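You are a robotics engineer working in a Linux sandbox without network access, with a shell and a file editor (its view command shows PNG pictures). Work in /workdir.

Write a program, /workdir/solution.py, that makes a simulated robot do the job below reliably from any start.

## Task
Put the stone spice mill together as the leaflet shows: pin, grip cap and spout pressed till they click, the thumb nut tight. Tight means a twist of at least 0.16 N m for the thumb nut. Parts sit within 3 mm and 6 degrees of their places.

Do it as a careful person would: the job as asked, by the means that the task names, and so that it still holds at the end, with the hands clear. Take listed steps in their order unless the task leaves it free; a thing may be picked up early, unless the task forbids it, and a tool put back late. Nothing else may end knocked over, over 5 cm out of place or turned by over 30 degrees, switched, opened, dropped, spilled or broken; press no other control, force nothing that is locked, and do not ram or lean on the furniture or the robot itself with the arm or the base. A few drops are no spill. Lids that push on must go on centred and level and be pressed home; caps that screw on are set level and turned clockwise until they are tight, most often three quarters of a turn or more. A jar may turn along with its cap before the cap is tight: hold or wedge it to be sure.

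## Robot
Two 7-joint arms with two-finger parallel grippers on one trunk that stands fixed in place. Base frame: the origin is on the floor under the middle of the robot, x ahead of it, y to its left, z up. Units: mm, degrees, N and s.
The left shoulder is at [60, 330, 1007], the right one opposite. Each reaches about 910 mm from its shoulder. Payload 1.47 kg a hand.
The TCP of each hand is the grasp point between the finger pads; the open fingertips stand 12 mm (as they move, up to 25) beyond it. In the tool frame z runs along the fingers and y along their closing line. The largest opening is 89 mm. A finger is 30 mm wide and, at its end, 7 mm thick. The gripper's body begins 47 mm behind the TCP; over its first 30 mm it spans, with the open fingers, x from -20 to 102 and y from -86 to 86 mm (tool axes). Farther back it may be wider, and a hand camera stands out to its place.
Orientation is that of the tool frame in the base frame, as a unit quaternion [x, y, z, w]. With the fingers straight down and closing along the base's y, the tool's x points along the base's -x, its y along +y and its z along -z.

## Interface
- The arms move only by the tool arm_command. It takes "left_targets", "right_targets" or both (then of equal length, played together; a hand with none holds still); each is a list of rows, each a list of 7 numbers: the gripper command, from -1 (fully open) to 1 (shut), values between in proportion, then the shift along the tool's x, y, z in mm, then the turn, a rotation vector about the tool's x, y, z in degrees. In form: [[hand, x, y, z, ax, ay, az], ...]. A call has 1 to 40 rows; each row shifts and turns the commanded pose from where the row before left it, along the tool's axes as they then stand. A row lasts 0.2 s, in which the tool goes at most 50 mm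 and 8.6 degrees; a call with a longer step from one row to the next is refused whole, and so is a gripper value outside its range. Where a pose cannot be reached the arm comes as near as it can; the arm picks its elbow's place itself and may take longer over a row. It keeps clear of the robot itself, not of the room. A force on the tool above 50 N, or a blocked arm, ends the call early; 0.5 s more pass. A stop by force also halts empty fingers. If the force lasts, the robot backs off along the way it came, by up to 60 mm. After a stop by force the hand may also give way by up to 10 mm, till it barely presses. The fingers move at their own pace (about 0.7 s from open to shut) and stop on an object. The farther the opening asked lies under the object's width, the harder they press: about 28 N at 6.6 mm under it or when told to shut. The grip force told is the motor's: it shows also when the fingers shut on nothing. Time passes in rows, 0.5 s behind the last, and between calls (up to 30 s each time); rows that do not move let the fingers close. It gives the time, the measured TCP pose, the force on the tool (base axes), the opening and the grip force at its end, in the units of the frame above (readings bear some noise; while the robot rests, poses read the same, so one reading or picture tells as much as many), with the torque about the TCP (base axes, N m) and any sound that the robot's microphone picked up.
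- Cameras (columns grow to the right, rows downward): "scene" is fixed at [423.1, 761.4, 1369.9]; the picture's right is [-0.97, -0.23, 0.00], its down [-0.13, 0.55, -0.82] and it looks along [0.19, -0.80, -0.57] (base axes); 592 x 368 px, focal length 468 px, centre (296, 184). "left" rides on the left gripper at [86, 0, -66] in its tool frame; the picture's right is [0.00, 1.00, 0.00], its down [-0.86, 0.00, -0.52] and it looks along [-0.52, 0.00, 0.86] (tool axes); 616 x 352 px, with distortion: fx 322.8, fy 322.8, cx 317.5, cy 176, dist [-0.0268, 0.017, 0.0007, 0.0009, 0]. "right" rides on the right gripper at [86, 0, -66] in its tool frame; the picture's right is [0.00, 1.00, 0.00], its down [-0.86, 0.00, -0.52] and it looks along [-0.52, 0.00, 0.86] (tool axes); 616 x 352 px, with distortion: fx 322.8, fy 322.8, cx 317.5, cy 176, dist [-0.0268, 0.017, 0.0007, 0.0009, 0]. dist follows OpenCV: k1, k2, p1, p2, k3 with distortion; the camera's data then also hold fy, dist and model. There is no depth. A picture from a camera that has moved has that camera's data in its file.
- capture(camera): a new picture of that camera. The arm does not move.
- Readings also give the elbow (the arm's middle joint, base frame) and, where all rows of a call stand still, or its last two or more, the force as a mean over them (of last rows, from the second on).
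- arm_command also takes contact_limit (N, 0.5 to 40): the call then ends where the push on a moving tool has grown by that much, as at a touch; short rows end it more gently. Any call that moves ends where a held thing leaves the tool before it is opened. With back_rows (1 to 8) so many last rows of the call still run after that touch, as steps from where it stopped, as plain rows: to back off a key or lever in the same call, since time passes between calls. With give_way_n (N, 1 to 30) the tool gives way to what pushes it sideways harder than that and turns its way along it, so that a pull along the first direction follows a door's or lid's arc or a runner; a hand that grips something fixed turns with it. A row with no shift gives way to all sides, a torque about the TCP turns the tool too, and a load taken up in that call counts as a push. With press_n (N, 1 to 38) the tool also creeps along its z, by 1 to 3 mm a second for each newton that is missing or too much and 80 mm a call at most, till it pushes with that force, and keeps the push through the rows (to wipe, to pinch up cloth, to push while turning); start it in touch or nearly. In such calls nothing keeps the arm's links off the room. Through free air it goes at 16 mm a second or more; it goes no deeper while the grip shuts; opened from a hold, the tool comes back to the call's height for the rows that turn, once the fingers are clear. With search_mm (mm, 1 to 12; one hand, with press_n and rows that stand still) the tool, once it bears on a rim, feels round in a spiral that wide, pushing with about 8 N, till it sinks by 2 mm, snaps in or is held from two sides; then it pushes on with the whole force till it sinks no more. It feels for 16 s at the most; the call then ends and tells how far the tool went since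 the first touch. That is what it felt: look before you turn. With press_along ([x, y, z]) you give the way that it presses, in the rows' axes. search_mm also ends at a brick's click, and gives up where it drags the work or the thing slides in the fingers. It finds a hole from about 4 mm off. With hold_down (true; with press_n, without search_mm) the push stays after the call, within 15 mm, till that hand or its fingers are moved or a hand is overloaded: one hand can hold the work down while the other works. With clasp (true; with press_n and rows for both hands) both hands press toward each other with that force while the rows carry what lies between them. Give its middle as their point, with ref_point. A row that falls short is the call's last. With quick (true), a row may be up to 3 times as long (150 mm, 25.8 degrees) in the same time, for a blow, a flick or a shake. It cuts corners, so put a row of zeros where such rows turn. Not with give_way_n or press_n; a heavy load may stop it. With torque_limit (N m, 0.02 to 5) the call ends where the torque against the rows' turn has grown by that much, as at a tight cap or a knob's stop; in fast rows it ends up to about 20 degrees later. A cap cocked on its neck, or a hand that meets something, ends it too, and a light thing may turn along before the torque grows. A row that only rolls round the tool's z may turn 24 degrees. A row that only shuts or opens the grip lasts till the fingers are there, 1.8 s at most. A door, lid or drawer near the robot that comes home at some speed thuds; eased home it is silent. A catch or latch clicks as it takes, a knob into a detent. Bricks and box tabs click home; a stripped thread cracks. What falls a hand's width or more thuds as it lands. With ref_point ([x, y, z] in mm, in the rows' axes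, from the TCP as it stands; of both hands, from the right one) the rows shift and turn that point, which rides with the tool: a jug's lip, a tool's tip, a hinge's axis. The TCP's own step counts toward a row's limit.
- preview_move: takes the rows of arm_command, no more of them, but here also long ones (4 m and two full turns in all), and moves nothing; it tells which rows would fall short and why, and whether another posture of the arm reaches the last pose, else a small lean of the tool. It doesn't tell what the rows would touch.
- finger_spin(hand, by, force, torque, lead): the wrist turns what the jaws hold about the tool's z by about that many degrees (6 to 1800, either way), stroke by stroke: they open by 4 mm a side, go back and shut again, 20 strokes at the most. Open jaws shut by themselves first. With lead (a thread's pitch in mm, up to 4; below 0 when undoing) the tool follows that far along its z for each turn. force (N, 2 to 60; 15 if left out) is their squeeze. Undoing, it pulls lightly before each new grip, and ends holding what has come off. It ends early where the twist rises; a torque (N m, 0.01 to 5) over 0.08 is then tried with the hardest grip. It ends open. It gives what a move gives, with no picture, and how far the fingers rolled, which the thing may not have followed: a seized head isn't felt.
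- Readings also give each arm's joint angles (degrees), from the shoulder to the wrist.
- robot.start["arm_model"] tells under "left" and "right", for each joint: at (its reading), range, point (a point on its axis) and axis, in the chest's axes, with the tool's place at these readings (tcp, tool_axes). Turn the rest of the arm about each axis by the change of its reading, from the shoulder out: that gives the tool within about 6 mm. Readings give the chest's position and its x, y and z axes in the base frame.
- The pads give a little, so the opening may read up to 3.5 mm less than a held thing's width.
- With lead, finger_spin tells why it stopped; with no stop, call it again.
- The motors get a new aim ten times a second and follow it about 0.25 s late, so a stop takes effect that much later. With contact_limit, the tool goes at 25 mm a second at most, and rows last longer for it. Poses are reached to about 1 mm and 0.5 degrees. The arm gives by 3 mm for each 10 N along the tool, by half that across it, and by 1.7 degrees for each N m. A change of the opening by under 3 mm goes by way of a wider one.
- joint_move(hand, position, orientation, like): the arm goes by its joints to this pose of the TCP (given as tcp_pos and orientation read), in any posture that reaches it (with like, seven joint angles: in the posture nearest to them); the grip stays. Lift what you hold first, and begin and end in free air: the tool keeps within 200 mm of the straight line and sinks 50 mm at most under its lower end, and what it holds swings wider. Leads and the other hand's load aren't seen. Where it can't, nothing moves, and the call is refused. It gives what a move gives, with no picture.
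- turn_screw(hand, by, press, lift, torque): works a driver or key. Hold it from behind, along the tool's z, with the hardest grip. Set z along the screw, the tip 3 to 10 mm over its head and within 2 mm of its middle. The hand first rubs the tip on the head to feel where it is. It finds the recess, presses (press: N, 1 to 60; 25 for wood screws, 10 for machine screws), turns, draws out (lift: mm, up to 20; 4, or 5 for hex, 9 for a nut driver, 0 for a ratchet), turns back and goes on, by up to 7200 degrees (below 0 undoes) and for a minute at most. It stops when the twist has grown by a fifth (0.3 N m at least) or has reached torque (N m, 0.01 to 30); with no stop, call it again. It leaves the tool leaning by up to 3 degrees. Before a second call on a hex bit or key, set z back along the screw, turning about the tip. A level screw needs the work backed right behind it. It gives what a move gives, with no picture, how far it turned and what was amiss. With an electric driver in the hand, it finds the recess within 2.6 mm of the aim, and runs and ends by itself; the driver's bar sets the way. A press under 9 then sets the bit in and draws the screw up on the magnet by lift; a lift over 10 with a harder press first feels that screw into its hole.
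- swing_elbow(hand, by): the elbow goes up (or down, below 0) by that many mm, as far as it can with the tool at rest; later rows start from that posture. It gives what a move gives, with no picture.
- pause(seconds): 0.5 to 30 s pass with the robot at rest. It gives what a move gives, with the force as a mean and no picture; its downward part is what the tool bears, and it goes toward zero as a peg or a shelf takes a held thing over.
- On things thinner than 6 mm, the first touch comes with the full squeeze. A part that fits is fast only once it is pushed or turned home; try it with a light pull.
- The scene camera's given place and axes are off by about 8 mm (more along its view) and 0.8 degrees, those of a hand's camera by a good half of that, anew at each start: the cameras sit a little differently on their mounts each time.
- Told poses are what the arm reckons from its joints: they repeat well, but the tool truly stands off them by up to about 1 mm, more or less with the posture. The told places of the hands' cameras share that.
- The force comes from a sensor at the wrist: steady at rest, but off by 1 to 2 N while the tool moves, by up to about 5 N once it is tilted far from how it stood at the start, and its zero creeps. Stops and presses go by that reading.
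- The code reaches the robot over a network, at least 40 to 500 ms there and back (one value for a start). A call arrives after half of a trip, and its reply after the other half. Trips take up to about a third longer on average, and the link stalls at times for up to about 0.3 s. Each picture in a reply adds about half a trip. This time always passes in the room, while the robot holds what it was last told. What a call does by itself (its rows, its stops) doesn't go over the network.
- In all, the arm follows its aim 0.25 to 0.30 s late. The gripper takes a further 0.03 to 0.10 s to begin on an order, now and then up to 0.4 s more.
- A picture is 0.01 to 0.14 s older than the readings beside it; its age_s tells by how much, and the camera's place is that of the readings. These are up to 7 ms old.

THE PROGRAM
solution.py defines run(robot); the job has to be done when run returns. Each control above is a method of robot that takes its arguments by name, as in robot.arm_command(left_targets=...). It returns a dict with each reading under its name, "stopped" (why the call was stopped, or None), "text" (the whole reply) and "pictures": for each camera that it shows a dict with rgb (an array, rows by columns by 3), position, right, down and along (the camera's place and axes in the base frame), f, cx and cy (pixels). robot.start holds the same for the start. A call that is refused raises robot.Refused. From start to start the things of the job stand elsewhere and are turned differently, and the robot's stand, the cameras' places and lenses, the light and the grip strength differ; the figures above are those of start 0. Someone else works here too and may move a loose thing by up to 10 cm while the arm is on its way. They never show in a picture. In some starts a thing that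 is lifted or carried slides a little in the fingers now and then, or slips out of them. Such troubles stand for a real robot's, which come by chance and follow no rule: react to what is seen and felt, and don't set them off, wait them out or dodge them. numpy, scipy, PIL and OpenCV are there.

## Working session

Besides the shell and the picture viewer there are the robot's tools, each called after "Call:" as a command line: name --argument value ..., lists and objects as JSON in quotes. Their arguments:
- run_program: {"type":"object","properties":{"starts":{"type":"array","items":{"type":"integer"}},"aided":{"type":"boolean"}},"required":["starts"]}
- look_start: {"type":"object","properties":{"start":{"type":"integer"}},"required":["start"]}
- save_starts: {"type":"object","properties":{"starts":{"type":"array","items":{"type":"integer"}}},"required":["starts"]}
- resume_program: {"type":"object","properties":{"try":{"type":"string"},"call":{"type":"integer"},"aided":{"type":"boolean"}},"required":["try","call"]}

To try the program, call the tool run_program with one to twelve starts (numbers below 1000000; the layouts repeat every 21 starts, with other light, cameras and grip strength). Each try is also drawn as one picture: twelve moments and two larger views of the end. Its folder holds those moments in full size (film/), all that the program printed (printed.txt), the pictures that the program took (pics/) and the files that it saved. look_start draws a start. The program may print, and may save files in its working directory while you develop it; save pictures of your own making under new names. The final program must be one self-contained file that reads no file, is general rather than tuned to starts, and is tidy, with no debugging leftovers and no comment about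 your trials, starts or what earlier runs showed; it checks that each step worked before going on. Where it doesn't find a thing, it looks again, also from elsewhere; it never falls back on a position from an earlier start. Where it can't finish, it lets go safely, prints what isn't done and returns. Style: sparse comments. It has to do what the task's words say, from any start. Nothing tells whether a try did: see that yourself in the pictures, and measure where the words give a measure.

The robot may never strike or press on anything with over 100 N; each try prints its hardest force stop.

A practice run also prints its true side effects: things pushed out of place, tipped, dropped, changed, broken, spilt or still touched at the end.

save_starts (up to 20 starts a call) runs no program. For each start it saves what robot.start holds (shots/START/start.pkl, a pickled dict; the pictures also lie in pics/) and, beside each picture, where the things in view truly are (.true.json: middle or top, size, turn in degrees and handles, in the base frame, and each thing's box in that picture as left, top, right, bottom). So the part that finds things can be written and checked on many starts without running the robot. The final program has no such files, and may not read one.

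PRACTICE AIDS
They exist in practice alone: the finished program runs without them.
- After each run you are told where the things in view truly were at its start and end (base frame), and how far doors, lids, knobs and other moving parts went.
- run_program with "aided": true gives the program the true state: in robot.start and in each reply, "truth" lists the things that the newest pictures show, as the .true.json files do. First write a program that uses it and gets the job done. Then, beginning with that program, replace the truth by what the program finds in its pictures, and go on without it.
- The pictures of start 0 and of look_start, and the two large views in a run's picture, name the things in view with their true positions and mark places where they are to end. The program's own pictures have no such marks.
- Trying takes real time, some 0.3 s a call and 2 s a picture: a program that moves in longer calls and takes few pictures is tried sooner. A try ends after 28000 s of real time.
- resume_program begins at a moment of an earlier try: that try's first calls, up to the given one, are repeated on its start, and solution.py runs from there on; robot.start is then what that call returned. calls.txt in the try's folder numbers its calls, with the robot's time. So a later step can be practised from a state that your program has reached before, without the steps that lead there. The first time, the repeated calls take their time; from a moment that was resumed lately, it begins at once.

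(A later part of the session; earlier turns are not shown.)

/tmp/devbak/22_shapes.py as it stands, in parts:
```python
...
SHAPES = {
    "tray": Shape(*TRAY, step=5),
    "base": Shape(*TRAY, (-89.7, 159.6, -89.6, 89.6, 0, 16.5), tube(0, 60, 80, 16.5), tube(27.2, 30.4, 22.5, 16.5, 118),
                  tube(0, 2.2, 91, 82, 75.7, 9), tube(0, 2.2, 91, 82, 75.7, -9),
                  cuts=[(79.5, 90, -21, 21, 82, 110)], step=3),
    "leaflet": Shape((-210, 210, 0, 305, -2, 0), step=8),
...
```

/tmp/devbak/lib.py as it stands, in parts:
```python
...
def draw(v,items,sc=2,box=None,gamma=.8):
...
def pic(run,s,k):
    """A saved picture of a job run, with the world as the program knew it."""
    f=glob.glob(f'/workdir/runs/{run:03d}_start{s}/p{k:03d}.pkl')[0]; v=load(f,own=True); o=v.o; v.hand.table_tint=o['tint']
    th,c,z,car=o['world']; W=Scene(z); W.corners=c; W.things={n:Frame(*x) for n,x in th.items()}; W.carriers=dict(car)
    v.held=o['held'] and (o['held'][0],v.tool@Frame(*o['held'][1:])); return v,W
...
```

Call:
run_program --starts '[22,28,29,31,34,36,37,38,39,40,41,42]' --aided true

```text
start 22: the program ran to its end; ended at 680 s after 235 calls; force stops 0; side effects: none; picture: runs/019_start22/film.png
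truly, at the start (base frame, mm): spice mill base middle [690.0, -43.0, 782.0], turned -90.0 degrees; top millstone middle [760.0, 185.0, 778.0], turned -70.0 degrees; brass spacer middle [613.0, 194.0, 738.0], turned 64.0 degrees; drive bar middle [568.0, -25.0, 740.0], turned 112.0 degrees; steel washer middle [697.0, -338.0, 745.0], turned -94.0 degrees; leather washer middle [632.0, -334.0, 745.0], turned -94.0 degrees; mill grip middle [808.0, -80.0, 757.0], turned 95.0 degrees; flour cup middle [591.0, -220.0, 748.0], turned -126.0 degrees; flour sieve middle [686.0, -237.0, 740.0], turned 29.0 degrees; pivot pin middle [767.0, -342.0, 773.0], turned 176.0 degrees; thumb nut middle [563.0, -98.0, 739.0], turned 150.0 degrees; grip cap middle [602.0, 113.0, 739.0], turned -176.0 degrees; flour spout middle [540.0, -303.0, 739.0], turned 42.0 degrees; parts rest middle [692.0, -338.0, 743.0], turned 176.0 degrees; kulfi stick middle [556.0, 364.0, 798.0], turned -90.0 degrees; kulfi stick middle [556.0, 400.0, 798.0], turned -90.0 degrees
truly, at the end (base frame, mm): spice mill base middle [690.0, -43.0, 782.0], turned -90.0 degrees; top millstone middle [689.0, -9.0, 882.0], turned -89.0 degrees; drive bar middle [690.0, -8.0, 860.0], turned 92.0 degrees; steel washer middle [690.0, -8.0, 872.0], turned -150.0 degrees; leather washer middle [646.0, -9.0, 862.0], turned -134.0 degrees; mill grip middle [646.0, -9.0, 892.0], turned 51.0 degrees; flour cup middle [689.0, -126.0, 766.0], turned -65.0 degrees; flour sieve middle [688.0, -126.0, 787.0], turned 90.0 degrees; thumb nut middle [690.0, -8.0, 884.0], turned 97.0 degrees; grip cap middle [645.0, -10.0, 931.0], turned -130.0 degrees; flour spout middle [690.0, -98.0, 821.0], turned -90.0 degrees; kulfi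 stick middle [556.0, 400.0, 798.0], turned -90.0 degrees; kulfi stick middle [556.0, 436.0, 798.0], turned -90.0 degrees; kulfi stick middle [556.0, 364.0, 798.0], turned -90.0 degrees; kulfi stick middle [556.0, 472.0, 798.0], turned -90.0 degrees; kulfi stick middle [556.0, 508.0, 798.0], turned -90.0 degrees
The mill is assembled.

start 28: the program ran to its end; ended at 753 s after 258 calls; force stops 0; side effects: none; picture: runs/019_start28/film.png
truly, at the start (base frame, mm): spice mill base middle [697.0, 66.0, 782.0], turned -132.0 degrees; top millstone middle [910.0, 209.0, 778.0], turned -118.0 degrees; brass spacer middle [636.0, 214.0, 738.0], turned 87.0 degrees; drive bar middle [583.0, 146.0, 740.0], turned -129.0 degrees; steel washer middle [534.0, -130.0, 745.0], turned -135.0 degrees; leather washer middle [488.0, -84.0, 745.0], turned -135.0 degrees; mill grip middle [693.0, 247.0, 757.0], turned 105.0 degrees; flour cup middle [685.0, -315.0, 748.0], turned -6.0 degrees; flour sieve middle [411.0, -17.0, 740.0], turned 78.0 degrees; pivot pin middle [584.0, -180.0, 773.0], turned 135.0 degrees; thumb nut middle [496.0, 32.0, 739.0], turned 74.0 degrees; grip cap middle [825.0, 368.0, 739.0], turned -5.0 degrees; flour spout middle [569.0, -52.0, 739.0], turned -54.0 degrees; parts rest middle [531.0, -127.0, 743.0], turned 135.0 degrees
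truly, at the end (base frame, mm): spice mill base middle [697.0, 67.0, 782.0], turned -132.0 degrees; top millstone middle [720.0, 93.0, 882.0], turned -132.0 degrees; drive bar middle [720.0, 93.0, 860.0], turned 48.0 degrees; steel washer middle [720.0, 94.0, 872.0], turned -93.0 degrees; leather washer middle [688.0, 123.0, 862.0], turned -44.0 degrees; mill grip middle [688.0, 122.0, 892.0], turned 95.0 degrees; flour cup middle [640.0, 5.0, 766.0], turned 28.0 degrees; flour sieve middle [640.0, 5.0, 787.0], turned 70.0 degrees; thumb nut middle [720.0, 93.0, 884.0], turned 25.0 degrees; grip cap middle [688.0, 122.0, 931.0], turned -23.0 degrees; flour spout middle [660.0, 26.0, 821.0], turned -132.0 degrees; parts rest middle [531.0, -127.0, 743.0], turned 135.0 degrees
drive bar: the drive bar is not where it should be
The mill is assembled.

start 29: the program ran to its end; ended at 1292 s after 385 calls; force stops 0; side effects: none; picture: runs/019_start29/film.png
truly, at the start (base frame, mm): spice mill base middle [675.0, 4.0, 782.0], turned 10.0 degrees; top millstone middle [760.0, 235.0, 778.0], turned -70.0 degrees; brass spacer middle [618.0, 285.0, 738.0], turned -66.0 degrees; drive bar middle [595.0, 149.0, 740.0], turned 157.0 degrees; steel washer middle [720.0, -265.0, 745.0], turned -90.0 degrees; leather washer middle [655.0, -265.0, 745.0], turned -90.0 degrees; mill grip middle [631.0, 235.0, 757.0], turned 117.0 degrees; flour cup middle [671.0, -162.0, 748.0], turned -45.0 degrees; flour sieve middle [895.0, -270.0, 740.0], turned -56.0 degrees; pivot pin middle [790.0, -265.0, 773.0], turned 180.0 degrees; thumb nut middle [731.0, -316.0, 739.0], turned 166.0 degrees; grip cap middle [526.0, 232.0, 739.0], turned -87.0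 degrees; flour spout middle [538.0, -185.0, 739.0], turned -41.0 degrees; kulfi stick middle [556.0, 414.0, 798.0], turned -90.0 degrees; kulfi stick middle [556.0, 450.0, 798.0], turned -90.0 degrees; kulfi stick middle [556.0, 486.0, 798.0], turned -90.0 degrees
truly, at the end (base frame, mm): spice mill base middle [675.0, 3.0, 782.0], turned 10.0 degrees; top millstone middle [640.0, -2.0, 882.0], turned -80.0 degrees; drive bar middle [641.0, -2.0, 860.0], turned 100.0 degrees; steel washer middle [641.0, -2.0, 872.0], turned -36.0 degrees; leather washer middle [596.0, -10.0, 862.0], turned -131.0 degrees; mill grip middle [596.0, -10.0, 892.0], turned 112.0 degrees; flour cup middle [579.0, 164.0, 748.0], turned -33.0 degrees; flour sieve middle [895.0, -270.0, 740.0], turned -56.0 degrees; thumb nut middle [640.0, -2.0, 884.0], turned -176.0 degrees; grip cap middle [597.0, -10.0, 931.0], turned -102.0 degrees; flour spout middle [538.0, -185.0, 739.0], turned -41.0 degrees; kulfi stick middle [556.0, 414.0, 798.0], turned -90.0 degrees; kulfi stick middle [556.0, 450.0, 798.0], turned -90.0 degrees; kulfi stick middle [556.0, 486.0, 798.0], turned -90.0 degrees; kulfi stick middle [556.0, 522.0, 798.0], turned -90.0 degrees; kulfi stick middle [556.0, 558.0, 798.0], turned -90.0 degrees
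flour cup: the flour cup is not in sight
flour cup: the left hand has no free way
flour cup: the left hand has no free way
flour cup: the left hand has no free way
flour cup: the left hand has no free way
flour cup: the left hand has no free way
flour cup: the left hand has no free way
flour cup: the left hand has no free way
Stopped: the flour cup could not be fitted.
Not done: flour cup, flour sieve, flour spout.

start 31: the program ran to its end; ended at 869 s after 309 calls; force stops 0; side effects: none; picture: runs/019_start31/film.png
truly, at the start (base frame, mm): spice mill base middle [690.0, 8.0, 782.0], turned -90.0 degrees; top millstone middle [738.0, 235.0, 778.0], turned -63.0 degrees; brass spacer middle [817.0, 36.0, 738.0], turned 120.0 degrees; drive bar middle [558.0, 292.0, 740.0], turned -114.0 degrees; steel washer middle [628.0, -250.0, 745.0], turned -98.0 degrees; leather washer middle [563.0, -241.0, 745.0], turned -98.0 degrees; mill grip middle [599.0, 194.0, 757.0], turned -164.0 degrees; flour cup middle [798.0, -236.0, 748.0], turned 80.0 degrees; flour sieve middle [531.0, -75.0, 740.0], turned 6.0 degrees; pivot pin middle [697.0, -260.0, 773.0], turned 172.0 degrees; thumb nut middle [808.0, -170.0, 739.0], turned 6.0 degrees; grip cap middle [552.0, 167.0, 739.0], turned -90.0 degrees; flour spout middle [712.0, -163.0, 739.0], turned -53.0 degrees; kulfi stick middle [556.0, 414.0, 798.0], turned -90.0 degrees; kulfi stick middle [556.0, 450.0, 798.0], turned -90.0 degrees; kulfi stick middle [556.0, 486.0, 798.0], turned -90.0 degrees
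truly, at the end (base frame, mm): spice mill base middle [640.0, 17.0, 782.0], turned -75.0 degrees; top millstone middle [630.0, 52.0, 882.0], turned -77.0 degrees; drive bar middle [631.0, 51.0, 860.0], turned -77.0 degrees; steel washer middle [631.0, 52.0, 872.0], turned -138.0 degrees; leather washer middle [588.0, 42.0, 862.0], turned -122.0 degrees; mill grip middle [587.0, 41.0, 892.0], turned -175.0 degrees; flour cup middle [661.0, -64.0, 766.0], turned 173.0 degrees; flour sieve middle [661.0, -64.0, 787.0], turned 5.0 degrees; thumb nut middle [631.0, 51.0, 884.0], turned -42.0 degrees; grip cap middle [587.0, 42.0, 931.0], turned -106.0 degrees; flour spout middle [655.0, -36.0, 821.0], turned -75.0 degrees; kulfi stick middle [556.0, 450.0, 798.0], turned -90.0 degrees; kulfi stick middle [556.0, 486.0, 798.0], turned -90.0 degrees; kulfi stick middle [556.0, 522.0, 798.0], turned -90.0 degrees; kulfi stick middle [556.0, 558.0, 798.0], turned -90.0 degrees; kulfi stick middle [556.0, 594.0, 798.0], turned -90.0 degrees
thumb nut: the thumb nut does not come tight
flour sieve: the flour sieve is not where it should be
The mill is assembled.

start 34: the program ran to its end; ended at 453 s after 157 calls; force stops 0; side effects: chakki runner is still touched; picture: runs/019_start34/film.png
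truly, at the start (base frame, mm): spice mill base middle [702.0, 69.0, 782.0], turned 92.0 degrees; top millstone middle [801.0, 361.0, 778.0], turned 76.0 degrees; brass spacer middle [517.0, -75.0, 738.0], turned 123.0 degrees; drive bar middle [667.0, 260.0, 740.0], turned -84.0 degrees; steel washer middle [752.0, -212.0, 745.0], turned -94.0 degrees; leather washer middle [687.0, -208.0, 745.0], turned -94.0 degrees; mill grip middle [768.0, 248.0, 757.0], turned 97.0 degrees; flour cup middle [692.0, -115.0, 748.0], turned -64.0 degrees; flour sieve middle [578.0, -145.0, 740.0], turned -57.0 degrees; pivot pin middle [822.0, -217.0, 773.0], turned 176.0 degrees; thumb nut middle [567.0, 0.0, 739.0], turned -178.0 degrees; grip cap middle [529.0, 50.0, 739.0], turned 63.0 degrees; flour spout middle [597.0, 248.0, 739.0], turned -151.0 degrees; kulfi stick middle [556.0, 464.0, 798.0], turned -90.0 degrees; kulfi stick middle [556.0, 500.0, 798.0], turned -90.0 degrees; kulfi stick middle [556.0, 536.0, 798.0], turned -90.0 degrees
truly, at the end (base frame, mm): spice mill base middle [702.0, 69.0, 782.0], turned 92.0 degrees; top millstone middle [372.0, 371.0, 982.0], turned -128.0 degrees; brass spacer middle [703.0, 33.0, 842.0], turned 125.0 degrees; drive bar middle [667.0, 260.0, 740.0], turned -84.0 degrees; steel washer middle [752.0, -212.0, 745.0], turned -94.0 degrees; leather washer middle [687.0, -208.0, 745.0], turned -94.0 degrees; mill grip middle [768.0, 248.0, 757.0], turned 97.0 degrees; flour cup middle [692.0, -115.0, 748.0], turned -64.0 degrees; flour sieve middle [578.0, -145.0, 740.0], turned -57.0 degrees; pivot pin middle [703.0, 34.0, 850.0], turned -163.0 degrees; thumb nut middle [567.0, 0.0, 739.0], turned -178.0 degrees; grip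 cap middle [529.0, 50.0, 739.0], turned 63.0 degrees; flour spout middle [597.0, 248.0, 739.0], turned -151.0 degrees; kulfi stick middle [556.0, 464.0, 798.0], turned -90.0 degrees; kulfi stick middle [556.0, 500.0, 798.0], turned -90.0 degrees; kulfi stick middle [556.0, 536.0, 798.0], turned -90.0 degrees
top stone: the place for the top stone could not be measured
top stone: there is no room to put the top stone down
top stone: there is no room to put the top stone down
top stone: there is no room to put the top stone down
top stone: there is no room to put the top stone down
top stone: there is no room to put the top stone down
top stone: there is no room to put the top stone down
top stone: there is no room to put the top stone down
Stopped: the top stone could not be fitted.
Not done: top stone, drive bar, steel washer, thumb nut, leather washer, mill grip, grip cap, flour cup, flour sieve, flour spout.

start 36: the program ran to its end; ended at 605 s after 218 calls; force stops 0; side effects: none; picture: runs/019_start36/film.png
truly, at the start (base frame, mm): spice mill base middle [666.0, 66.0, 782.0], turned -141.0 degrees; top millstone middle [848.0, 237.0, 778.0], turned 142.0 degrees; brass spacer middle [591.0, 172.0, 738.0], turned -50.0 degrees; drive bar middle [668.0, 271.0, 740.0], turned -146.0 degrees; steel washer middle [472.0, -169.0, 745.0], turned -136.0 degrees; leather washer middle [427.0, -123.0, 745.0], turned -136.0 degrees; mill grip middle [628.0, 214.0, 757.0], turned 21.0 degrees; flour cup middle [489.0, -30.0, 748.0], turned 69.0 degrees; flour sieve middle [359.0, -31.0, 740.0], turned -143.0 degrees; pivot pin middle [521.0, -219.0, 773.0], turned 134.0 degrees; thumb nut middle [406.0, 12.0, 739.0], turned -55.0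 degrees; grip cap middle [670.0, 350.0, 739.0], turned -25.0 degrees; flour spout middle [515.0, 141.0, 739.0], turned 159.0 degrees; parts rest middle [469.0, -166.0, 743.0], turned 134.0 degrees
truly, at the end (base frame, mm): spice mill base middle [666.0, 66.0, 782.0], turned -141.0 degrees; top millstone middle [693.0, 89.0, 882.0], turned -141.0 degrees; drive bar middle [693.0, 88.0, 860.0], turned -140.0 degrees; steel washer middle [693.0, 88.0, 872.0], turned -101.0 degrees; leather washer middle [666.0, 123.0, 862.0], turned -48.0 degrees; mill grip middle [665.0, 124.0, 892.0], turned 15.0 degrees; flour cup middle [602.0, 13.0, 766.0], turned 137.0 degrees; flour sieve middle [602.0, 13.0, 787.0], turned -74.0 degrees; thumb nut middle [693.0, 88.0, 884.0], turned 163.0 degrees; grip cap middle [665.0, 123.0, 931.0], turned -47.0 degrees; flour spout middle [623.0, 31.0, 821.0], turned -140.0 degrees; parts rest middle [469.0, -166.0, 743.0], turned 134.0 degrees
The mill is assembled.

start 37: the program ran to its end; ended at 1014 s after 395 calls; force stops 0; side effects: none; picture: runs/019_start37/film.png
truly, at the start (base frame, mm): spice mill base middle [690.0, 108.0, 782.0], turned -90.0 degrees; top millstone middle [743.0, 343.0, 778.0], turned -69.0 degrees; brass spacer middle [633.0, 259.0, 738.0], turned 170.0 degrees; drive bar middle [527.0, 301.0, 740.0], turned -102.0 degrees; steel washer middle [679.0, -150.0, 745.0], turned -91.0 degrees; leather washer middle [615.0, -149.0, 745.0], turned -91.0 degrees; mill grip middle [534.0, 132.0, 757.0], turned 126.0 degrees; flour cup middle [778.0, -80.0, 748.0], turned -89.0 degrees; flour sieve middle [653.0, -74.0, 740.0], turned -9.0 degrees; pivot pin middle [749.0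, -152.0, 773.0], turned 179.0 degrees; thumb nut middle [548.0, 83.0, 739.0], turned -93.0 degrees; grip cap middle [635.0, 309.0, 739.0], turned -160.0 degrees; flour spout middle [548.0, -47.0, 739.0], turned 1.0 degrees; kulfi stick middle [556.0, 514.0, 798.0], turned -90.0 degrees
truly, at the end (base frame, mm): spice mill base middle [690.0, 108.0, 782.0], turned -90.0 degrees; top millstone middle [689.0, 144.0, 882.0], turned -93.0 degrees; drive bar middle [690.0, 143.0, 860.0], turned -93.0 degrees; steel washer middle [690.0, 143.0, 872.0], turned -128.0 degrees; leather washer middle [646.0, 147.0, 862.0], turned -42.0 degrees; mill grip middle [645.0, 147.0, 892.0], turned 110.0 degrees; flour cup middle [778.0, -80.0, 748.0], turned -89.0 degrees; flour sieve middle [653.0, -74.0, 740.0], turned -9.0 degrees; thumb nut middle [690.0, 143.0, 884.0], turned 165.0 degrees; grip cap middle [635.0, 309.0, 739.0], turned -160.0 degrees; flour spout middle [548.0, -47.0, 739.0], turned 1.0 degrees
mill grip: the mill grip is not where it should be
mill grip: the mill grip is not in sight
mill grip: the mill grip is not in sight
mill grip: the mill grip is not in sight
mill grip: the mill grip is not in sight
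mill grip: the mill grip is not in sight
mill grip: the mill grip is not in sight
mill grip: the mill grip is not in sight
mill grip: the mill grip is not in sight
mill grip: the mill grip is not in sight
Stopped: the mill grip could not be fitted.
Not done: mill grip, grip cap, flour cup, flour sieve, flour spout.

start 38: the program ran to its end; ended at 650 s after 250 calls; force stops 0; side effects: none; picture: runs/019_start38/film.png
truly, at the start (base frame, mm): spice mill base middle [720.0, 70.0, 782.0], turned -131.0 degrees; top millstone middle [909.0, 220.0, 778.0], turned -114.0 degrees; brass spacer middle [803.0, 352.0, 738.0], turned 179.0 degrees; drive bar middle [725.0, 311.0, 740.0], turned -29.0 degrees; steel washer middle [566.0, -191.0, 745.0], turned -136.0 degrees; leather washer middle [522.0, -144.0, 745.0], turned -136.0 degrees; mill grip middle [578.0, 115.0, 757.0], turned 148.0 degrees; flour cup middle [622.0, -107.0, 748.0], turned 130.0 degrees; flour sieve middle [549.0, -25.0, 740.0], turned -94.0 degrees; pivot pin middle [615.0, -241.0, 773.0], turned 134.0 degrees; thumb nut middle [372.0, -24.0, 739.0], turned -117.0 degrees; grip cap middle [669.0, 243.0, 739.0], turned 104.0 degrees; flour spout middle [509.0, 66.0, 739.0], turned -154.0 degrees; parts rest middle [563.0, -187.0, 743.0], turned 134.0 degrees
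truly, at the end (base frame, mm): spice mill base middle [719.0, 70.0, 782.0], turned -131.0 degrees; top millstone middle [742.0, 98.0, 882.0], turned -130.0 degrees; drive bar middle [742.0, 97.0, 860.0], turned 49.0 degrees; steel washer middle [742.0, 97.0, 872.0], turned -149.0 degrees; leather washer middle [709.0, 126.0, 862.0], turned -172.0 degrees; mill grip middle [708.0, 126.0, 892.0], turned 162.0 degrees; flour cup middle [665.0, 7.0, 766.0], turned 150.0 degrees; flour sieve middle [666.0, 7.0, 787.0], turned -90.0 degrees; thumb nut middle [742.0, 97.0, 884.0], turned 176.0 degrees; grip cap middle [709.0, 126.0, 931.0], turned 103.0 degrees; flour spout middle [683.0, 29.0, 821.0], turned -131.0 degrees; parts rest middle [563.0, -187.0, 743.0], turned 134.0 degrees
The mill is assembled.

start 39: the program ran to its end; ended at 776 s after 243 calls; force stops 0; side effects: none; picture: runs/019_start39/film.png
truly, at the start (base frame, mm): spice mill base middle [664.0, 3.0, 782.0], turned -91.0 degrees; top millstone middle [759.0, 244.0, 778.0], turned -76.0 degrees; brass spacer middle [621.0, 234.0, 738.0], turned 24.0 degrees; drive bar middle [594.0, 185.0, 740.0], turned 17.0 degrees; steel washer middle [790.0, -273.0, 745.0], turned -80.0 degrees; leather washer middle [726.0, -284.0, 745.0], turned -80.0 degrees; mill grip middle [640.0, 329.0, 757.0], turned 8.0 degrees; flour cup middle [524.0, -24.0, 748.0], turned -74.0 degrees; flour sieve middle [664.0, -175.0, 740.0], turned -81.0 degrees; pivot pin middle [859.0, -261.0, 773.0], turned -170.0 degrees; thumb nut middle [554.0, -302.0, 739.0], turned 83.0 degrees; grip cap middle [548.0, 261.0, 739.0], turned -7.0 degrees; flour spout middle [582.0, -213.0, 739.0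], turned 35.0 degrees; kulfi stick middle [556.0, 414.0, 798.0], turned -90.0 degrees; kulfi stick middle [556.0, 450.0, 798.0], turned -90.0 degrees; kulfi stick middle [556.0, 486.0, 798.0], turned -90.0 degrees
truly, at the end (base frame, mm): spice mill base middle [664.0, 3.0, 782.0], turned -91.0 degrees; top millstone middle [664.0, 38.0, 882.0], turned -91.0 degrees; drive bar middle [664.0, 38.0, 860.0], turned -91.0 degrees; steel washer middle [664.0, 37.0, 872.0], turned 75.0 degrees; leather washer middle [620.0, 39.0, 862.0], turned -1.0 degrees; mill grip middle [619.0, 38.0, 892.0], turned -17.0 degrees; flour cup middle [662.0, -82.0, 766.0], turned -31.0 degrees; flour sieve middle [662.0, -82.0, 787.0], turned -35.0 degrees; thumb nut middle [664.0, 38.0, 884.0], turned -5.0 degrees; grip cap middle [620.0, 39.0, 931.0], turned -17.0 degrees; flour spout middle [663.0, -53.0, 821.0], turned -90.0 degrees; stick holder middle [554.0, 525.0, 744.0], turned -90.0 degrees; green mould lid middle [665.0, 425.0, 739.0], turned 180.0 degrees
thumb nut: the thumb nut slipped out of the fingers
The mill is assembled.

start 40: the program ran to its end; ended at 643 s after 217 calls; force stops 0; side effects: none; picture: runs/019_start40/film.png
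truly, at the start (base frame, mm): spice mill base middle [691.0, -7.0, 782.0], turned -92.0 degrees; top millstone middle [756.0, 236.0, 778.0], turned -77.0 degrees; brass spacer middle [566.0, 192.0, 738.0], turned -61.0 degrees; drive bar middle [594.0, 298.0, 740.0], turned 69.0 degrees; steel washer middle [698.0, -278.0, 745.0], turned -97.0 degrees; leather washer middle [633.0, -270.0, 745.0], turned -97.0 degrees; mill grip middle [632.0, 238.0, 757.0], turned 74.0 degrees; flour cup middle [785.0, -199.0, 748.0], turned -75.0 degrees; flour sieve middle [539.0, 18.0, 740.0], turned 175.0 degrees; pivot pin middle [767.0, -287.0, 773.0], turned 173.0 degrees; thumb nut middle [887.0, -272.0, 739.0], turned -72.0 degrees; grip cap middle [511.0, 312.0, 739.0], turned -164.0 degrees; flour spout middle [546.0, -186.0, 739.0], turned -53.0 degrees; kulfi stick middle [556.0, 414.0, 798.0], turned -90.0 degrees; kulfi stick middle [556.0, 450.0, 798.0], turned -90.0 degrees; kulfi stick middle [556.0, 486.0, 798.0], turned -90.0 degrees
truly, at the end (base frame, mm): spice mill base middle [691.0, -7.0, 782.0], turned -92.0 degrees; top millstone middle [691.0, 29.0, 882.0], turned -92.0 degrees; drive bar middle [692.0, 28.0, 860.0], turned 88.0 degrees; steel washer middle [691.0, 28.0, 872.0], turned -153.0 degrees; leather washer middle [648.0, 29.0, 862.0], turned -135.0 degrees; mill grip middle [646.0, 30.0, 892.0], turned 62.0 degrees; flour cup middle [688.0, -90.0, 766.0], turned -9.0 degrees; flour sieve middle [688.0, -90.0, 791.0], turned -148.0 degrees; thumb nut middle [692.0, 28.0, 884.0], turned -124.0 degrees; grip cap middle [647.0, 30.0, 931.0], turned 170.0 degrees; flour spout middle [689.0, -62.0, 821.0], turned -92.0 degrees; kulfi stick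 middle [556.0, 414.0, 798.0], turned -90.0 degrees; kulfi stick middle [556.0, 450.0, 798.0], turned -90.0 degrees; kulfi stick middle [556.0, 486.0, 798.0], turned -90.0 degrees; kulfi stick middle [556.0, 522.0, 798.0], turned -90.0 degrees; kulfi stick middle [556.0, 558.0, 798.0], turned -90.0 degrees
The mill is assembled.

start 41: the program ran to its end; ended at 695 s after 242 calls; force stops 0; side effects: none; picture: runs/019_start41/film.png
truly, at the start (base frame, mm): spice mill base middle [711.0, -5.0, 782.0], turned -89.0 degrees; top millstone middle [723.0, 206.0, 778.0], turned -80.0 degrees; brass spacer middle [655.0, 314.0, 738.0], turned 51.0 degrees; drive bar middle [580.0, 233.0, 740.0], turned 69.0 degrees; steel washer middle [695.0, -260.0, 745.0], turned -93.0 degrees; leather washer middle [630.0, -257.0, 745.0], turned -93.0 degrees; mill grip middle [538.0, 93.0, 757.0], turned -17.0 degrees; flour cup middle [724.0, -184.0, 748.0], turned -101.0 degrees; flour sieve middle [569.0, -126.0, 740.0], turned -93.0 degrees; pivot pin middle [765.0, -263.0, 773.0], turned 177.0 degrees; thumb nut middle [833.0, -303.0, 739.0], turned 151.0 degrees; grip cap middle [514.0, 202.0, 739.0], turned -140.0 degrees; flour spout middle [563.0, 24.0, 739.0], turned 120.0 degrees; kulfi stick middle [556.0, 414.0, 798.0], turned -90.0 degrees; kulfi stick middle [556.0, 450.0, 798.0], turned -90.0 degrees; kulfi stick middle [556.0, 486.0, 798.0], turned -90.0 degrees
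truly, at the end (base frame, mm): spice mill base middle [711.0, -5.0, 782.0], turned -89.0 degrees; top millstone middle [711.0, 32.0, 882.0], turned -91.0 degrees; drive bar middle [711.0, 31.0, 860.0], turned 89.0 degrees; leather washer middle [668.0, 32.0, 862.0], turned -131.0 degrees; mill grip middle [667.0, 32.0, 892.0], turned -7.0 degrees; flour cup middle [712.0, -89.0, 766.0], turned -41.0 degrees; flour sieve middle [712.0, -89.0, 787.0], turned -76.0 degrees; thumb nut middle [711.0, 30.0, 884.0], turned 124.0 degrees; grip cap middle [667.0, 32.0, 931.0], turned -150.0 degrees; flour spout middle [712.0, -61.0, 821.0], turned -89.0 degrees; kulfi stick middle [556.0, 414.0, 798.0], turned -90.0 degrees; kulfi stick middle [556.0, 450.0, 798.0], turned -90.0 degrees; kulfi stick middle [556.0, 486.0, 798.0], turned -90.0 degrees; kulfi stick middle [556.0, 522.0, 798.0], turned -90.0 degrees; kulfi stick middle [556.0, 558.0, 798.0], turned -90.0 degrees; kulfi stick middle [556.0, 594.0, 798.0], turned -90.0 degrees
flour sieve: the flour sieve is not where it should be
The mill is assembled.

start 42: the program ran to its end; ended at 669 s after 230 calls; force stops 0; side effects: none; picture: runs/019_start42/film.png
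truly, at the start (base frame, mm): spice mill base middle [702.0, 44.0, 782.0], turned -90.0 degrees; top millstone middle [710.0, 286.0, 778.0], turned -61.0 degrees; brass spacer middle [597.0, 203.0, 738.0], turned -29.0 degrees; drive bar middle [597.0, 285.0, 740.0], turned -95.0 degrees; steel washer middle [720.0, -215.0, 745.0], turned -90.0 degrees; leather washer middle [655.0, -215.0, 745.0], turned -90.0 degrees; mill grip middle [557.0, 272.0, 757.0], turned -90.0 degrees; flour cup middle [866.0, -224.0, 748.0], turned 73.0 degrees; flour sieve middle [691.0, -140.0, 740.0], turned -67.0 degrees; pivot pin middle [790.0, -215.0, 773.0], turned 180.0 degrees; thumb nut middle [559.0, -160.0, 739.0], turned -78.0 degrees; grip cap middle [579.0, -41.0, 739.0], turned -124.0 degrees; flour spout middle [574.0, -238.0, 739.0], turned 33.0 degrees; kulfi stick middle [556.0, 464.0, 798.0], turned -90.0 degrees; kulfi stick middle [556.0, 500.0, 798.0], turned -90.0 degrees; parts rest middle [715.0, -215.0, 743.0], turned 180.0 degrees
truly, at the end (base frame, mm): spice mill base middle [702.0, 44.0, 782.0], turned -90.0 degrees; top millstone middle [702.0, 79.0, 882.0], turned -91.0 degrees; drive bar middle [702.0, 79.0, 860.0], turned -90.0 degrees; steel washer middle [702.0, 79.0, 872.0], turned 65.0 degrees; leather washer middle [658.0, 79.0, 862.0], turned -130.0 degrees; mill grip middle [658.0, 79.0, 892.0], turned -110.0 degrees; flour sieve middle [701.0, -40.0, 787.0], turned -7.0 degrees; thumb nut middle [702.0, 79.0, 884.0], turned -179.0 degrees; grip cap middle [658.0, 80.0, 931.0], turned -129.0 degrees; flour spout middle [701.0, -12.0, 821.0], turned -90.0 degrees; stick holder middle [554.0, 575.0, 744.0], turned -90.0 degrees; green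 mould lid middle [665.0, 475.0, 739.0], turned 180.0 degrees
flour cup: the flour cup is not where it should be
The mill is assembled.
```

```bash
cd /workdir/dev; cat > lg.sh <<'EOF'
#!/bin/bash
# lg.sh run start pattern lines [before]
sed 's/np.float64//g; s/array//g; s/  */ /g; s/\[ /[/g' /workdir/runs/$1_start$2/log.txt | grep -v " p9 find${NOMILL:+\| mill }" | grep -A$4 -B${5:-0} -m1 "$3" | cut -d' ' -f3- | cut -c1-${W:-130}
EOF
./lg.sh 019 29 survey 8; echo; ./lg.sh 019 29 "plan cup" 22; echo ======; ./lg.sh 019 34 "plan stone" 36
```

```text
p22 survey 729.2 {'base': 1.0, 'stone': 1.5, 'rest': 0.9, 'sieve': 1.0, 'spout': 1.1, 'bar': 0.9, 'grip': 1.4, 'cap': 1.3, 'nut': 
p22 plan pin 1.1 pin (('right', 0, 14, 0), -5) None False
p23 pick pin [0. -0.1 0. ] 0.0 0.58 true[0.1 0.1 0.8]
p23 shut 10.1 [0.5 0.5 -0.1] [0.4 0.1 0.6]
p24 held pin [-0. 0. 1.5] 0.03 0.02 true[-0.2 0.6 1.5] xy[0.2 0.1] 0.02
p24 mill [0.2 -0. 0.3] -0.1 0.53 true[0.2 0.4 0.5] yaw90.6
p24 down pin [-0.3 -0. -0.4] [0.3 -0.8 4.1] True
p25 mill [-0.1 -0.1 0.4] -0.2 0.53 true[0.4 0.5 0.2] yaw90.8
p25 placed pin [0. -0. -2.7] 0.59 true[-0.1 0.6 0.2]

p75 plan cup 35.6 cup (('right', 0, 15, 0), 15) (([578., 164., 729.]), 0) False
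p76 pick cup [0.2 0.1 0. ] 0.0 0.66 true[-0.2 0.6 0.8]
p76 shut 49.9 [-0.8 0.2 0.1] [0.4 0.2 1.1]
p77 held cup [0.1 0.1 0.5] 0.7 0.56 true[0.2 0.2 0.4] xy[-0. -0.1] 0.61
p77 aside cup 0 [0.1 -0. 0. ] [0. 0.1 1.6]
p77 plan cup 22.1 cup (('left', 2, 12, 0), -2) None False
p78 pick cup [-0.2 0.4 0. ] 0.0 0.68 true[0.1 0.1 0.8]
p78 shut 51.1 [0.6 0.2 0.2] [0.5 -0.3 0. ]
p78 TROUBLE cup the left hand has no free way 
p79 held cup [0.1 -0. -0.1] 0.61 0.55 true[0.8 0.5 1.1] xy[0.3 -0.1] 0.63
p79 aside cup 0 [0.5 0.2 -0.1] [1. -0.3 0.3]
p80 mill found 0.67 [-0.6 -0.1 0. ] true[-0.3 -1.7 0.8] yaw0.4
p81 glimpse cup [([581., 166., 747.])]
p83 checked cup 0.58 [579.6 163.6 729.7] 0 true d[-0.5 -0.7 0.4] tilt0 wide 81
p83 plan cup 20.5 cup (('left', 2, 12, 0), -2) None False
p84 pick cup [-0.2 -0.1 0. ] 0.0 0.68 true[-0.4 -0.6 0.3]
p84 shut 50.9 [-0.8 -0.5 0. ] [0.7 -0.1 0. ]
p84 TROUBLE cup the left hand has no free way 
p85 held cup [0. 0. -0.4] 0.67 0.57 true[0.1 0.1 -0.3] xy[0.3 -0.1] 0.64
p85 aside cup 0 [0.4 -0.5 0.7] [0.8 -0.2 -0.2]
p86 mill found 0.67 [0.3 -0.5 0. ] true[-0.6 -1.2 0.8] yaw0.5
p87 glimpse cup [([581., 166., 747.])]
p89 checked cup 0.6 [578.8 163.6 729.2] 0 true d[0.2 -0.6 0.9] tilt0 wide 87
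======
p15 plan stone 53.6 stone (('left', 0, 28, 285), -1) (([802., 321., 730.]), 0) True
p16 pick stone [-0.2 -0. 0. ] 0.0 0.76 true[-0.5 0. 0.4] yaw0.2
p16 shut 7.8 [0.6 0.4 -0.3] [0.7 0.6 -0.3]
p16 slid stone [1.4 2.9 -0.2] [0.07 0.05 -0.02] 8.1 None
p17 glimpse stone [([801., 350., 778.])]
p19 checked stone 0.33 [800.9 350.5 729.6] 0 true d[0.1 -0.5 0.1] tilt0 wide 17
p19 plan stone 57.3 stone (('left', 0, 28, 285), -2) (([766., 331., 730.]), 0) True
p20 pick stone [0.2 -0.5 0. ] -1.1 0.76 true[-0.2 -0.1 0.4] yaw0.9
p20 shut 7.8 [0.7 0.2 -0.6] [1.2 2.1 -0.4]
p20 slid stone [3.8 -0.2 -0.6] [0.04 0.04 0. ] 7.8 None
p21 glimpse stone [([765., 352., 778.])]
p23 checked stone 0.31 [765.4 352.6 729.6] 0 true d[0.6 -0.6 0.1] tilt0 wide 21
p24 glimpse stone [([764., 350., 778.])]
p25 glimpse stone []
p26 glimpse stone [([767., 352., 778.])]
p27 glimpse stone []
p28 glimpse stone [([714., 40., 881.])]
p30 checked stone 0.17 [713.9 40.2 832.4] 0 true d[52.1 311.8 -102.7] tilt0 wide 28
p31 glimpse stone []
p32 glimpse stone []
p33 glimpse stone []
p33 plan stone 50.9 stone (('left', 0, 21, 285), 2) (([800., 332., 730.]), 0) True
p34 pick stone [0.1 -0.1 0. ] -0.2 0.74 true[0.1 0.1 0.4] yaw1.0
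p34 shut 7.8 [0.3 0.6 0.7] [2.2 1.2 0.4]
p34 slid stone [-2.8 0.3 1.1] [-0.07 0.2 -0.01] 8.1 None
p35 glimpse stone [([795., 345., 778.])]
p37 checked stone 0.33 [795.6 345.8 729.6] 0 true d[0.4 -0.8 0.1] tilt0 wide 35
p37 plan stone 53.0 stone (('left', 0, 28, 270), 2) (([761., 326., 730.]), 0) True
p38 pick stone [0.1 0. 0. ] 0.5 0.72 true[-0.1 -0.7 0.4] yaw-0.7
p38 shut 8.1 [-0.1 0.2 -0.4] [1.4 -1.4 -0.3]
p38 slid stone [2.9 0.8 -0.7] [-0.03 0.04 0.01] 8.1 None
p39 glimpse stone [([762., 331., 778.])]
p41 checked stone 0.39 [761.3 330.5 729.6] 0 true d[0.7 -0.5 0.1] tilt0 wide 39
p41 plan stone 44.7 stone (('left', 0, 21, 270), -3) (([801., 330., 730.]), 0) True
p42 pick stone [0.8 0.3 0. ] -0.1 0.75 true[-0.2 -0.2 0.4] yaw0.3
p42 shut 8.1 [0.3 0.2 -0.1] [0.7 0.1 -0.2]
p42 slid stone [0.3 0.2 -0.7] [-0.01 0.13 0.03] 7.8 None
```

```bash
cd /workdir/dev; ./lg.sh 019 37 "plan grip" 24; echo ======; ./lg.sh 019 40 "plan sieve" 12; echo =====;  ./lg.sh 019 31 "plan nut" 60 | grep -v " mill " | cut -c1-100
```

```text
p34 plan grip 0.0 grip (('left', 0, 14, 0), -7) None False
p35 pick grip [0.1 -0.6 0. ] 0.0 0.65 true[-0.8 -0.3 -0.4]
p35 shut 20.3 [0.3 0. -0.2] [-0.4 0. 0. ]
p36 held grip [-0. 0. -0.3] 0.41 0.41 true[-0.9 0.4 -0.5] xy[0.1 0.2] 0.40
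p36 mill [0.6 0.5 -0.1] 0.1 0.77 true[-0.9 0.1 0.1] yaw-0.2
p36 on bar -0.4 0.44 true[-0.6 -0.9 0. ] yaw-0.1
p36 down grip [-0.1 0.1 7.8] [-0.5 -0.2 0.1] False
p36 felt [0.3 2.3 -0.5] [-4.1 -8.2 8.3] False
p37 mill [-0.5 -0.3 0.2] -0.2 0.75 true[-0.4 0.4 -0.1] yaw-0.0
p37 placed grip [-0. -0. 2.8] 0.13 true[-0.1 4.4 -0.4]
p37 TROUBLE grip the mill grip is not where it should be 
p38 mill found 0.65 [0.3 0.6 0.4] true[-0.7 -0.3 -0.4] yaw-0.0
p39 glimpse grip []
p41 checked grip 0.15 [643.4 110.7 871.9] 90 true d[-1.1 8.9 20.1] tilt0 wide 39
p42 glimpse grip []
p43 glimpse grip []
p44 glimpse grip []
p45 glimpse grip []
p46 glimpse grip []
p47 glimpse grip []
p48 glimpse grip []
p49 glimpse grip []
p49 TROUBLE grip the mill grip is not in sight 
p50 mill found 0.65 [-0.2 -0.4 0. ] true[-0.5 0.1 -0.4] yaw-0.0
p51 glimpse grip []
======
p44 plan sieve 0.6 sieve (('right', 0, 14, 0), 9) None False
p45 pick sieve [-0.5 -0.8 0. ] 0.0 0.46 true[-0.9 -0.2 -0.7]
p45 shut 55.2 [0.4 0.5 0.1] [-0.3 -0.5 2.7]
p46 held sieve [-0.1 -0.1 -1.7] 0.56 0.34 true[-0.2 0.2 -1. ] xy[0.1 -0. ] 0.33
p46 mill [-0.1 0. -0.1] -0.0 0.5 true[-0.5 -0.1 -0. ] yaw-0.3
p46 on cup [0.4 -0.2 0. ] 0.05 true[-0.5 0.2 -0. ]
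p46 down sieve [0.1 -0.8 5.6] [-0.1 -0.1 0.9] False
p46 felt [-0.7 1.8 2.4] [-3.2 -4.4 10. ] False
p47 mill [0.2 -0. -0.1] -0.1 0.58 true[-0.6 -0. 0. ] yaw-0.1
p47 placed sieve [-0.1 0. 1.1] 0.44 true[-1. -0.1 -2.2] tilt7
p47 plan spout 6.4 spout (('right', 4, 7, 180), 112) None False
p48 pick spout [-0.5 -0.6 0. ] 0.2 0.55 true[-0. -0.6 -0.7] yaw-0.4
p48 shut 38.0 [-0.1 -0.2 -0.2] [0.1 0.1 0. ]
=====
p31 plan nut 1.5 nut (('right', 0, 28, 0), -27) None False
p32 pick nut [-0.9 -0.1 0. ] 0.0 0.59 true[-0.3 -1.8 -0.6]
p32 shut 27.6 [0.3 -0.4 -0.4] [0.1 0. 0.3]
p33 held nut [-0. 0. -0.5] 0.57 0.55 true[-0.2 -2.2 -0.9] xy[-0. 0.1] 0.56
p33 down nut [0.1 -0.4 0.8] [0.3 -0.5 0.7] False
p34 placed nut [0. -0. 1.] 0.58 true[0.5 -2. -0.7]
p34 strokes left 0 69 -41
p35 stroke 110 False 27.2 [6.2 -7. 0.2] [-0.13 -0.13 0.04]
p35 stroke 220 False 26.8 [5.7 -6.9 -0.1] [-0.15 -0.09 0.03]
p35 stroke 260 True 27.2 [0.8 1.3 0.2] [0.02 0.04 0. ]
p35 tighten False 31.7 27.2 [3.2 -1.8 0.5] [0.01 0.01 0.03]
p35 stroke 300 False 27.2 [3.2 -1.8 0.5] [0.01 0.01 0.03]
p35 stroke 411 False 27.2 [4.4 -6.1 0.3] [-0.14 -0.04 0.03]
p35 stroke 521 False 27.2 [3.8 -5.8 0.3] [-0.06 -0.09 0.03]
p35 stroke 631 False 27.2 [4.2 -5.3 -1.2] [-0.09 -0.05 0.03]
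p35 stroke 741 False 27.2 [3.4 -5.4 0.1] [-0.04 -0.11 0.05]
p35 stroke 851 False 27.2 [3.4 -4.6 0.2] [-0.03 -0.1 0.03]
p35 stroke 961 False 27.2 [3.3 -4.4 0.3] [-0.05 -0.05 0.03]
p35 stroke 1071 False 27.2 [3.8 -4.9 -1.4] [-0.14 -0.05 0.03]
p35 stroke 1181 False 27.2 [6.1 -5.9 0.2] [-0.15 -0.11 0.03]
p35 stroke 1292 False 27.2 [5.6 -6.3 0.3] [-0.14 -0.12 0.03]
p35 stroke 1332 True 27.2 [0.2 0.1 0.9] [-0.03 0. 0. ]
p35 tighten False 31.6 27.6 [2.9 -1.1 0.5] [-0.05 -0.11 0.03]
p35 stroke 1372 False 27.6 [2.9 -1.1 0.5] [-0.05 -0.11 0.03]
p35 stroke 1482 False 27.2 [3.8 -5.3 0.3] [-0.21 -0.07 0.02]
p35 stroke 1592 False 27.2 [5.9 -5.6 0.4] [-0.1 -0.17 0.02]
p35 stroke 1702 False 27.2 [5.3 -4.9 0.4] [-0.09 -0.11 0.03]
p35 stroke 1742 True 27.2 [0.2 0.7 0.4] [0.08 -0.03 0. ]
p35 tighten False 32.6 27.6 [3.9 -1.8 0.5] [0.08 0.02 0.03]
p35 stroke 1782 False 27.6 [3.9 -1.8 0.5] [0.08 0.02 0.03]
p35 stroke 1892 False 27.2 [1.2 -4.8 0.2] [0.04 -0.03 0.02]
p35 stroke 2003 False 26.8 [6.3 -5.1 0.3] [-0.16 -0.03 0.02]
p35 stroke 2113 False 27.2 [5.6 -6.4 0.2] [-0.07 -0.13 0.02]
p35 stroke 2223 False 27.2 [5.8 -6.3 0.1] [-0.14 -0.1 0.02]
p35 stroke 2333 False 26.8 [6.7 -5.9 0.3] [-0.05 -0.12 0.04]
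p35 stroke 2443 False 27.2 [5.7 -6.1 0.2] [-0.03 -0.12 0.03]
p35 stroke 2554 False 27.2 [4.7 -4.1 -2.1] [-0.03 -0.08 0.03]
p35 stroke 2594 True 27.6 [0.4 0.6 0.8] [0. 0.02 -0.01]
p35 tighten False 32.4 27.6 [1.3 -1.2 0.2] [0.12 0.03 0.02]
p35 stroke 2634 False 27.6 [1.3 -1.2 0.2] [0.12 0.03 0.02]
p35 stroke 2744 False 27.2 [4.3 -5. 0.3] [-0.09 -0.03 0.03]
p35 stroke 2854 False 27.2 [1.2 -3.5 0.2] [-0.09 0.03 0.02]
p35 stroke 2965 False 27.2 [6.2 -6. 0. ] [-0.11 -0.11 0.03]
p35 stroke 3005 True 28.0 [0.6 0.9 -0.2] [0.09 0.01 0. ]
p35 tighten False 32.9 28.0 [0.5 -0.3 -0.3] [0.05 0.02 0.03]
p35 stroke 3045 False 28.0 [0.5 -0.3 -0.3] [0.05 0.02 0.03]
p35 stroke 3155 False 28.0 [-0.1 -4.2 0.4] [-0.13 0. 0.04]
p35 stroke 3266 False 27.2 [5.8 -6.6 0.2] [-0.13 -0.15 0.04]
p35 stroke 3376 False 27.2 [7.6 -7.1 0.3] [-0.08 -0.17 0.03]
p35 stroke 3416 True 27.6 [0.1 0.4 0.3] [0.05 0.02 0. ]
p35 tighten False 32.0 27.6 [0.4 -0.3 0.3] [-0.01 0.01 0.04]
p35 stroke 3456 False 27.6 [0.4 -0.3 0.3] [-0.01 0.01 0.04]
p35 stroke 3566 False 27.6 [3.2 -5.3 0.3] [-0.06 -0.13 0.04]
p35 stroke 3606 True 27.6 [-0.6 0.7 0.3] [0.02 0.06 -0.02]
p36 fast False true[-2.6 -2.5 -7.2]
p36 TROUBLE nut the thumb nut does not come tight 
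p37 strokes left 0 69 -41
```

```bash
cd /workdir/dev; ./lg.sh 019 34 "p42 *slid" 60 | grep -v "glimpse\|shut\|pick\|mill found" | head -32 | cut -c1-120; echo ====; grep " mill \|slid" ../runs/019_start31/log.txt | sed 's/  */ /g' | cut -d' ' -f3- | head -16; for s in 28 31 41 42; do echo "== $s"; ./lg.sh 019 $s "TROUBLE.*not where" 0 2; done
```

```text
p42 slid stone [0.3 0.2 -0.7] [-0.01 0.13 0.03] 7.8 None
p45 checked stone 0.33 [794.8 340.8 729.6] 0 true d[0.2 -0.8 0.1] tilt0 wide 43
p45 plan stone 15.2 stone (('left', 8, 42, 195), -62) None False
p47 held stone [0. 0. -4.4] 0.46 0.22 true[0.6 1.1 -0.9] yaw1.2 tilt1 xy[1.1 0.5] 0.74
p47 mill [0. -0.6 1.1] 0.1 0.23 true[0.2 0.6 0.4] yaw0.2
p49 held stone [0. -0. -4.3] 0.53 0.22 true[0.9 0.5 -1.2] yaw2.2 tilt1 xy[1.5 0.1] 0.74
p49 mill [-1. -0.9 -0. ] -0.3 0.25 true[0.7 1. 0.4] yaw0.4
p51 held stone [-0. 0. -4.8] 0.51 0.22 true[-1.7 -0.6 -1.3] yaw0.8 tilt1 xy[-0.9 1.5] 0.74
p51 mill [0.8 1. -0. ] 0.6 0.18 true[-0.7 -0.6 0.4] yaw-85.8
p53 held stone [0. -0.1 -5. ] 0.38 0.23 true[0.8 0.2 -2.3] yaw2.2 tilt1 xy[1.6 -0.5] 0.74
p53 mill [-0.7 -0.7 -0. ] -0.1 0.16 true[0. 0.9 0.4] yaw0.3
p55 held stone [-0. 0. -5.4] 0.54 0.21 true[-1.6 0. -2.2] yaw0.9 tilt1 xy[-0.8 1.8] 0.74
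p55 mill [0.8 1.2 -0. ] 0.4 0.21 true[-0.7 -0.9 0.4] yaw-85.6
p56 TROUBLE stone the place for the top stone could not be measured 
p56 TROUBLE stone there is no room to put the top stone down 
p56 TROUBLE stone there is no room to put the top stone down 
p56 TROUBLE stone there is no room to put the top stone down 
p56 TROUBLE stone there is no room to put the top stone down 
p56 TROUBLE stone there is no room to put the top stone down 
p56 TROUBLE stone there is no room to put the top stone down 
p56 TROUBLE stone there is no room to put the top stone down 
p56 STOPPED Traceback (most recent call last):
"solution.py", line 1942, in run


"solution.py", line 1924, in assemble
Trouble(f"the {TITLES[name]} could not be fitted")
top stone could not be fitted

====
p11 mill [-0.3 1. -0. ] -0.2 0.72 true[-0.1 -1.5 -0.6] yaw-0.1
p12 mill [-0.1 -0.1 0. ] 0.1 0.71 true[-0. -2.4 -0.6] yaw-0.2
p15 slid base [8.7 1.8 0. ] [ 0.08 -0.23 0.69] 8.4 None
p16 mill found 0.71 [19.4 -0.4 0. ] true[-0.1 -0.3 -0.6] yaw0.2
p18 mill [0.5 1.6 0.5] 0.2 0.75 true[-0.7 -1.9 -1.1] yaw-0.1
p19 mill [ 0.1 0.5 -0.2] 0.1 0.74 true[-0.8 -2.5 -0.9] yaw-0.2
p21 mill [-0.2 -2.9 -1.9] -0.4 0.7 true[-0.5 0.4 1. ] yaw0.2
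p22 mill [-0.1 0.2 -0.5] -0.0 0.76 true[-0.5 0.2 1.5] yaw0.3
p23 mill [0.1 0. 0.3] 0.1 0.77 true[-0.6 0.2 1.3] yaw0.2
p24 mill [-0.3 -0. -0.2] -0.1 0.75 true[-0.3 0.2 1.5] yaw0.2
p25 mill [0.2 0. 0.3] -0.0 0.78 true[-0.5 0.2 1.2] yaw0.3
p27 mill [ 0.4 0.3 -0. ] 0.1 0.74 true[-0.9 -0.2 1.2] yaw0.2
p28 mill [-0.4 -0.1 0.2] -0.1 0.78 true[-0.5 -0. 1. ] yaw0.3
p30 mill [-0.3 1.8 1.4] 0.4 0.76 true[-0.1 -1.9 -0.4] yaw-0.1
p31 mill [ 0.4 0.1 -0.2] -0.0 0.75 true[-0.5 -2. -0.2] yaw-0.1
p33 mill [-0.1 0.3 0.5] -0.1 0.78 true[-0.4 -2.3 -0.7] yaw0.1
== 28
p33 plan bar 10.9 bar (('left', 0, 35, 0), 71) None False
p34 pick bar [11.4 0.5 0. ] 6.2 0.0 true[8.1 51.9 -0.7] yaw-2.7
p34 TROUBLE bar the drive bar is not where it should be 
== 31
p51 plan sieve 0.9 sieve (('right', 0, 14, 0), 0) None False
p52 pick sieve [-9.4 4.9 0. ] 0.0 0.07 true[-14.9 11.5 -0.6]
p52 TROUBLE sieve the flour sieve is not where it should be 
== 41
p44 plan sieve 0.6 sieve (('right', 0, 14, 0), -7) None False
p45 pick sieve [10.1 -3.7 0. ] 0.0 0.0 true[-9.7 81. -0.1]
p45 TROUBLE sieve the flour sieve is not where it should be 
== 42
p40 plan cup 5.0 cup (('right', 0, 28, 0), 7) None False
p41 pick cup [0.6 -1.4 0. ] 0.0 0.0 true[-12.7 50.4 -0.2]
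p41 TROUBLE cup the flour cup is not where it should be 
```

```bash
cd /workdir/dev; grep "p3[4-7] " ../runs/019_start31/log.txt | grep " mill" | sed 's/  */ /g' | cut -d' ' -f3-; cat off.py | head -20; cat > t30.py <<'EOF'
from lib import *
ims=[]
for s,k in ((34,47),(34,50),(29,24),(40,47)):
    v,W=pic(19,s,k); ims.append(draw(v,[(SHAPES['base'],W.things['base'])],sc=1))
cv2.imwrite('/tmp/m.png',np.vstack([np.hstack(ims[:2]),np.hstack(ims[2:])]))
EOF
python3 t30.py
```

```text
p34 mill [ 0.2 -0.1 0. ] 0.1 0.79 true[-0.6 -2.2 -0.7] yaw0.0
p35 mill [ 1.1 0.5 -0.5] -0.1 0.45 true[-1.6 -2.7 -0.2] yaw0.1
p37 mill found 0.65 [-1.8 -1.2 0.4] true[-0.9 -0.5 -0.6] yaw0.2
import pickle,glob,numpy as np,cv2,sys
from scipy.spatial.transform import Rotation as Rot
from scipy.optimize import least_squares
np.set_printoptions(precision=2,suppress=True,linewidth=160)
CAMP=np.array([86,0,-66.]); CAMR=Rot.from_matrix(np.array([[0,1,0],[-0.8563,0,-0.5165],[-0.5165,0,0.8563]]).T).as_matrix()
CAL={'left':([0.04,-0.04,-0.33],[-3.64,-5.18,-4.52]),'right':([0.44,0.15,-0.36],[-1.13,-4.14,14.47])}
class V:
    def __init__(s,f):
        o=pickle.load(open(glob.glob(f)[0],'rb')); n=list(o['pictures'])[0]; P=o['pictures'][n]; s.n=n; s.o=o
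        s.K=np.array([[P['f'],0,P['cx']],[0,P['fy'],P['cy']],[0,0,1]]); s.D=np.array(P['dist']); s.rgb=P['rgb'] if 'rgb' in P else cv2.imdecode(P['png'],1)
        if 'last' in o:
            l=o['last'];R=Rot.from_quat(l[n+'_orientation']).as_matrix(); C,p=R@CAMR,l[n+'_tcp_pos']+R@CAMP
        else:
            C=Rot.from_matrix(np.stack([P['right'],P['down'],P['along']],1)).as_matrix()@Rot.from_rotvec([0,0,0.0025]).as_matrix(); p=P['position']+([1.1,1.2,0] if n=='left' else np.array([-.4,.2,0]))
        s.C=C@Rot.from_rotvec(np.radians(CAL[n][0])).as_matrix(); s.p=p+C@CAL[n][1]
    def proj(s,X):
        X=np.asarray(X,float); c=(X.reshape(-1,3)-s.p)@s.C; x=c[:,:2]/c[:,2:]; r2=(x**2).sum(1,keepdims=True); k1,k2,p1,p2,_=s.D
        d=x*(1+k1*r2+k2*r2**2)+np.c_[2*p1*x[:,0]*x[:,1]+p2*(r2[:,0]+2*x[:,0]**2),p1*(r2[:,0]+2*x[:,1]**2)+2*p2*x[:,0]*x[:,1]]
        return (d*[s.K[0,0],s.K[1,1]]+s.K[:2,2]).reshape(X.shape[:-1]+(2,))
    def warp(s,o,ex,ey,half,sc,grid=10):
```

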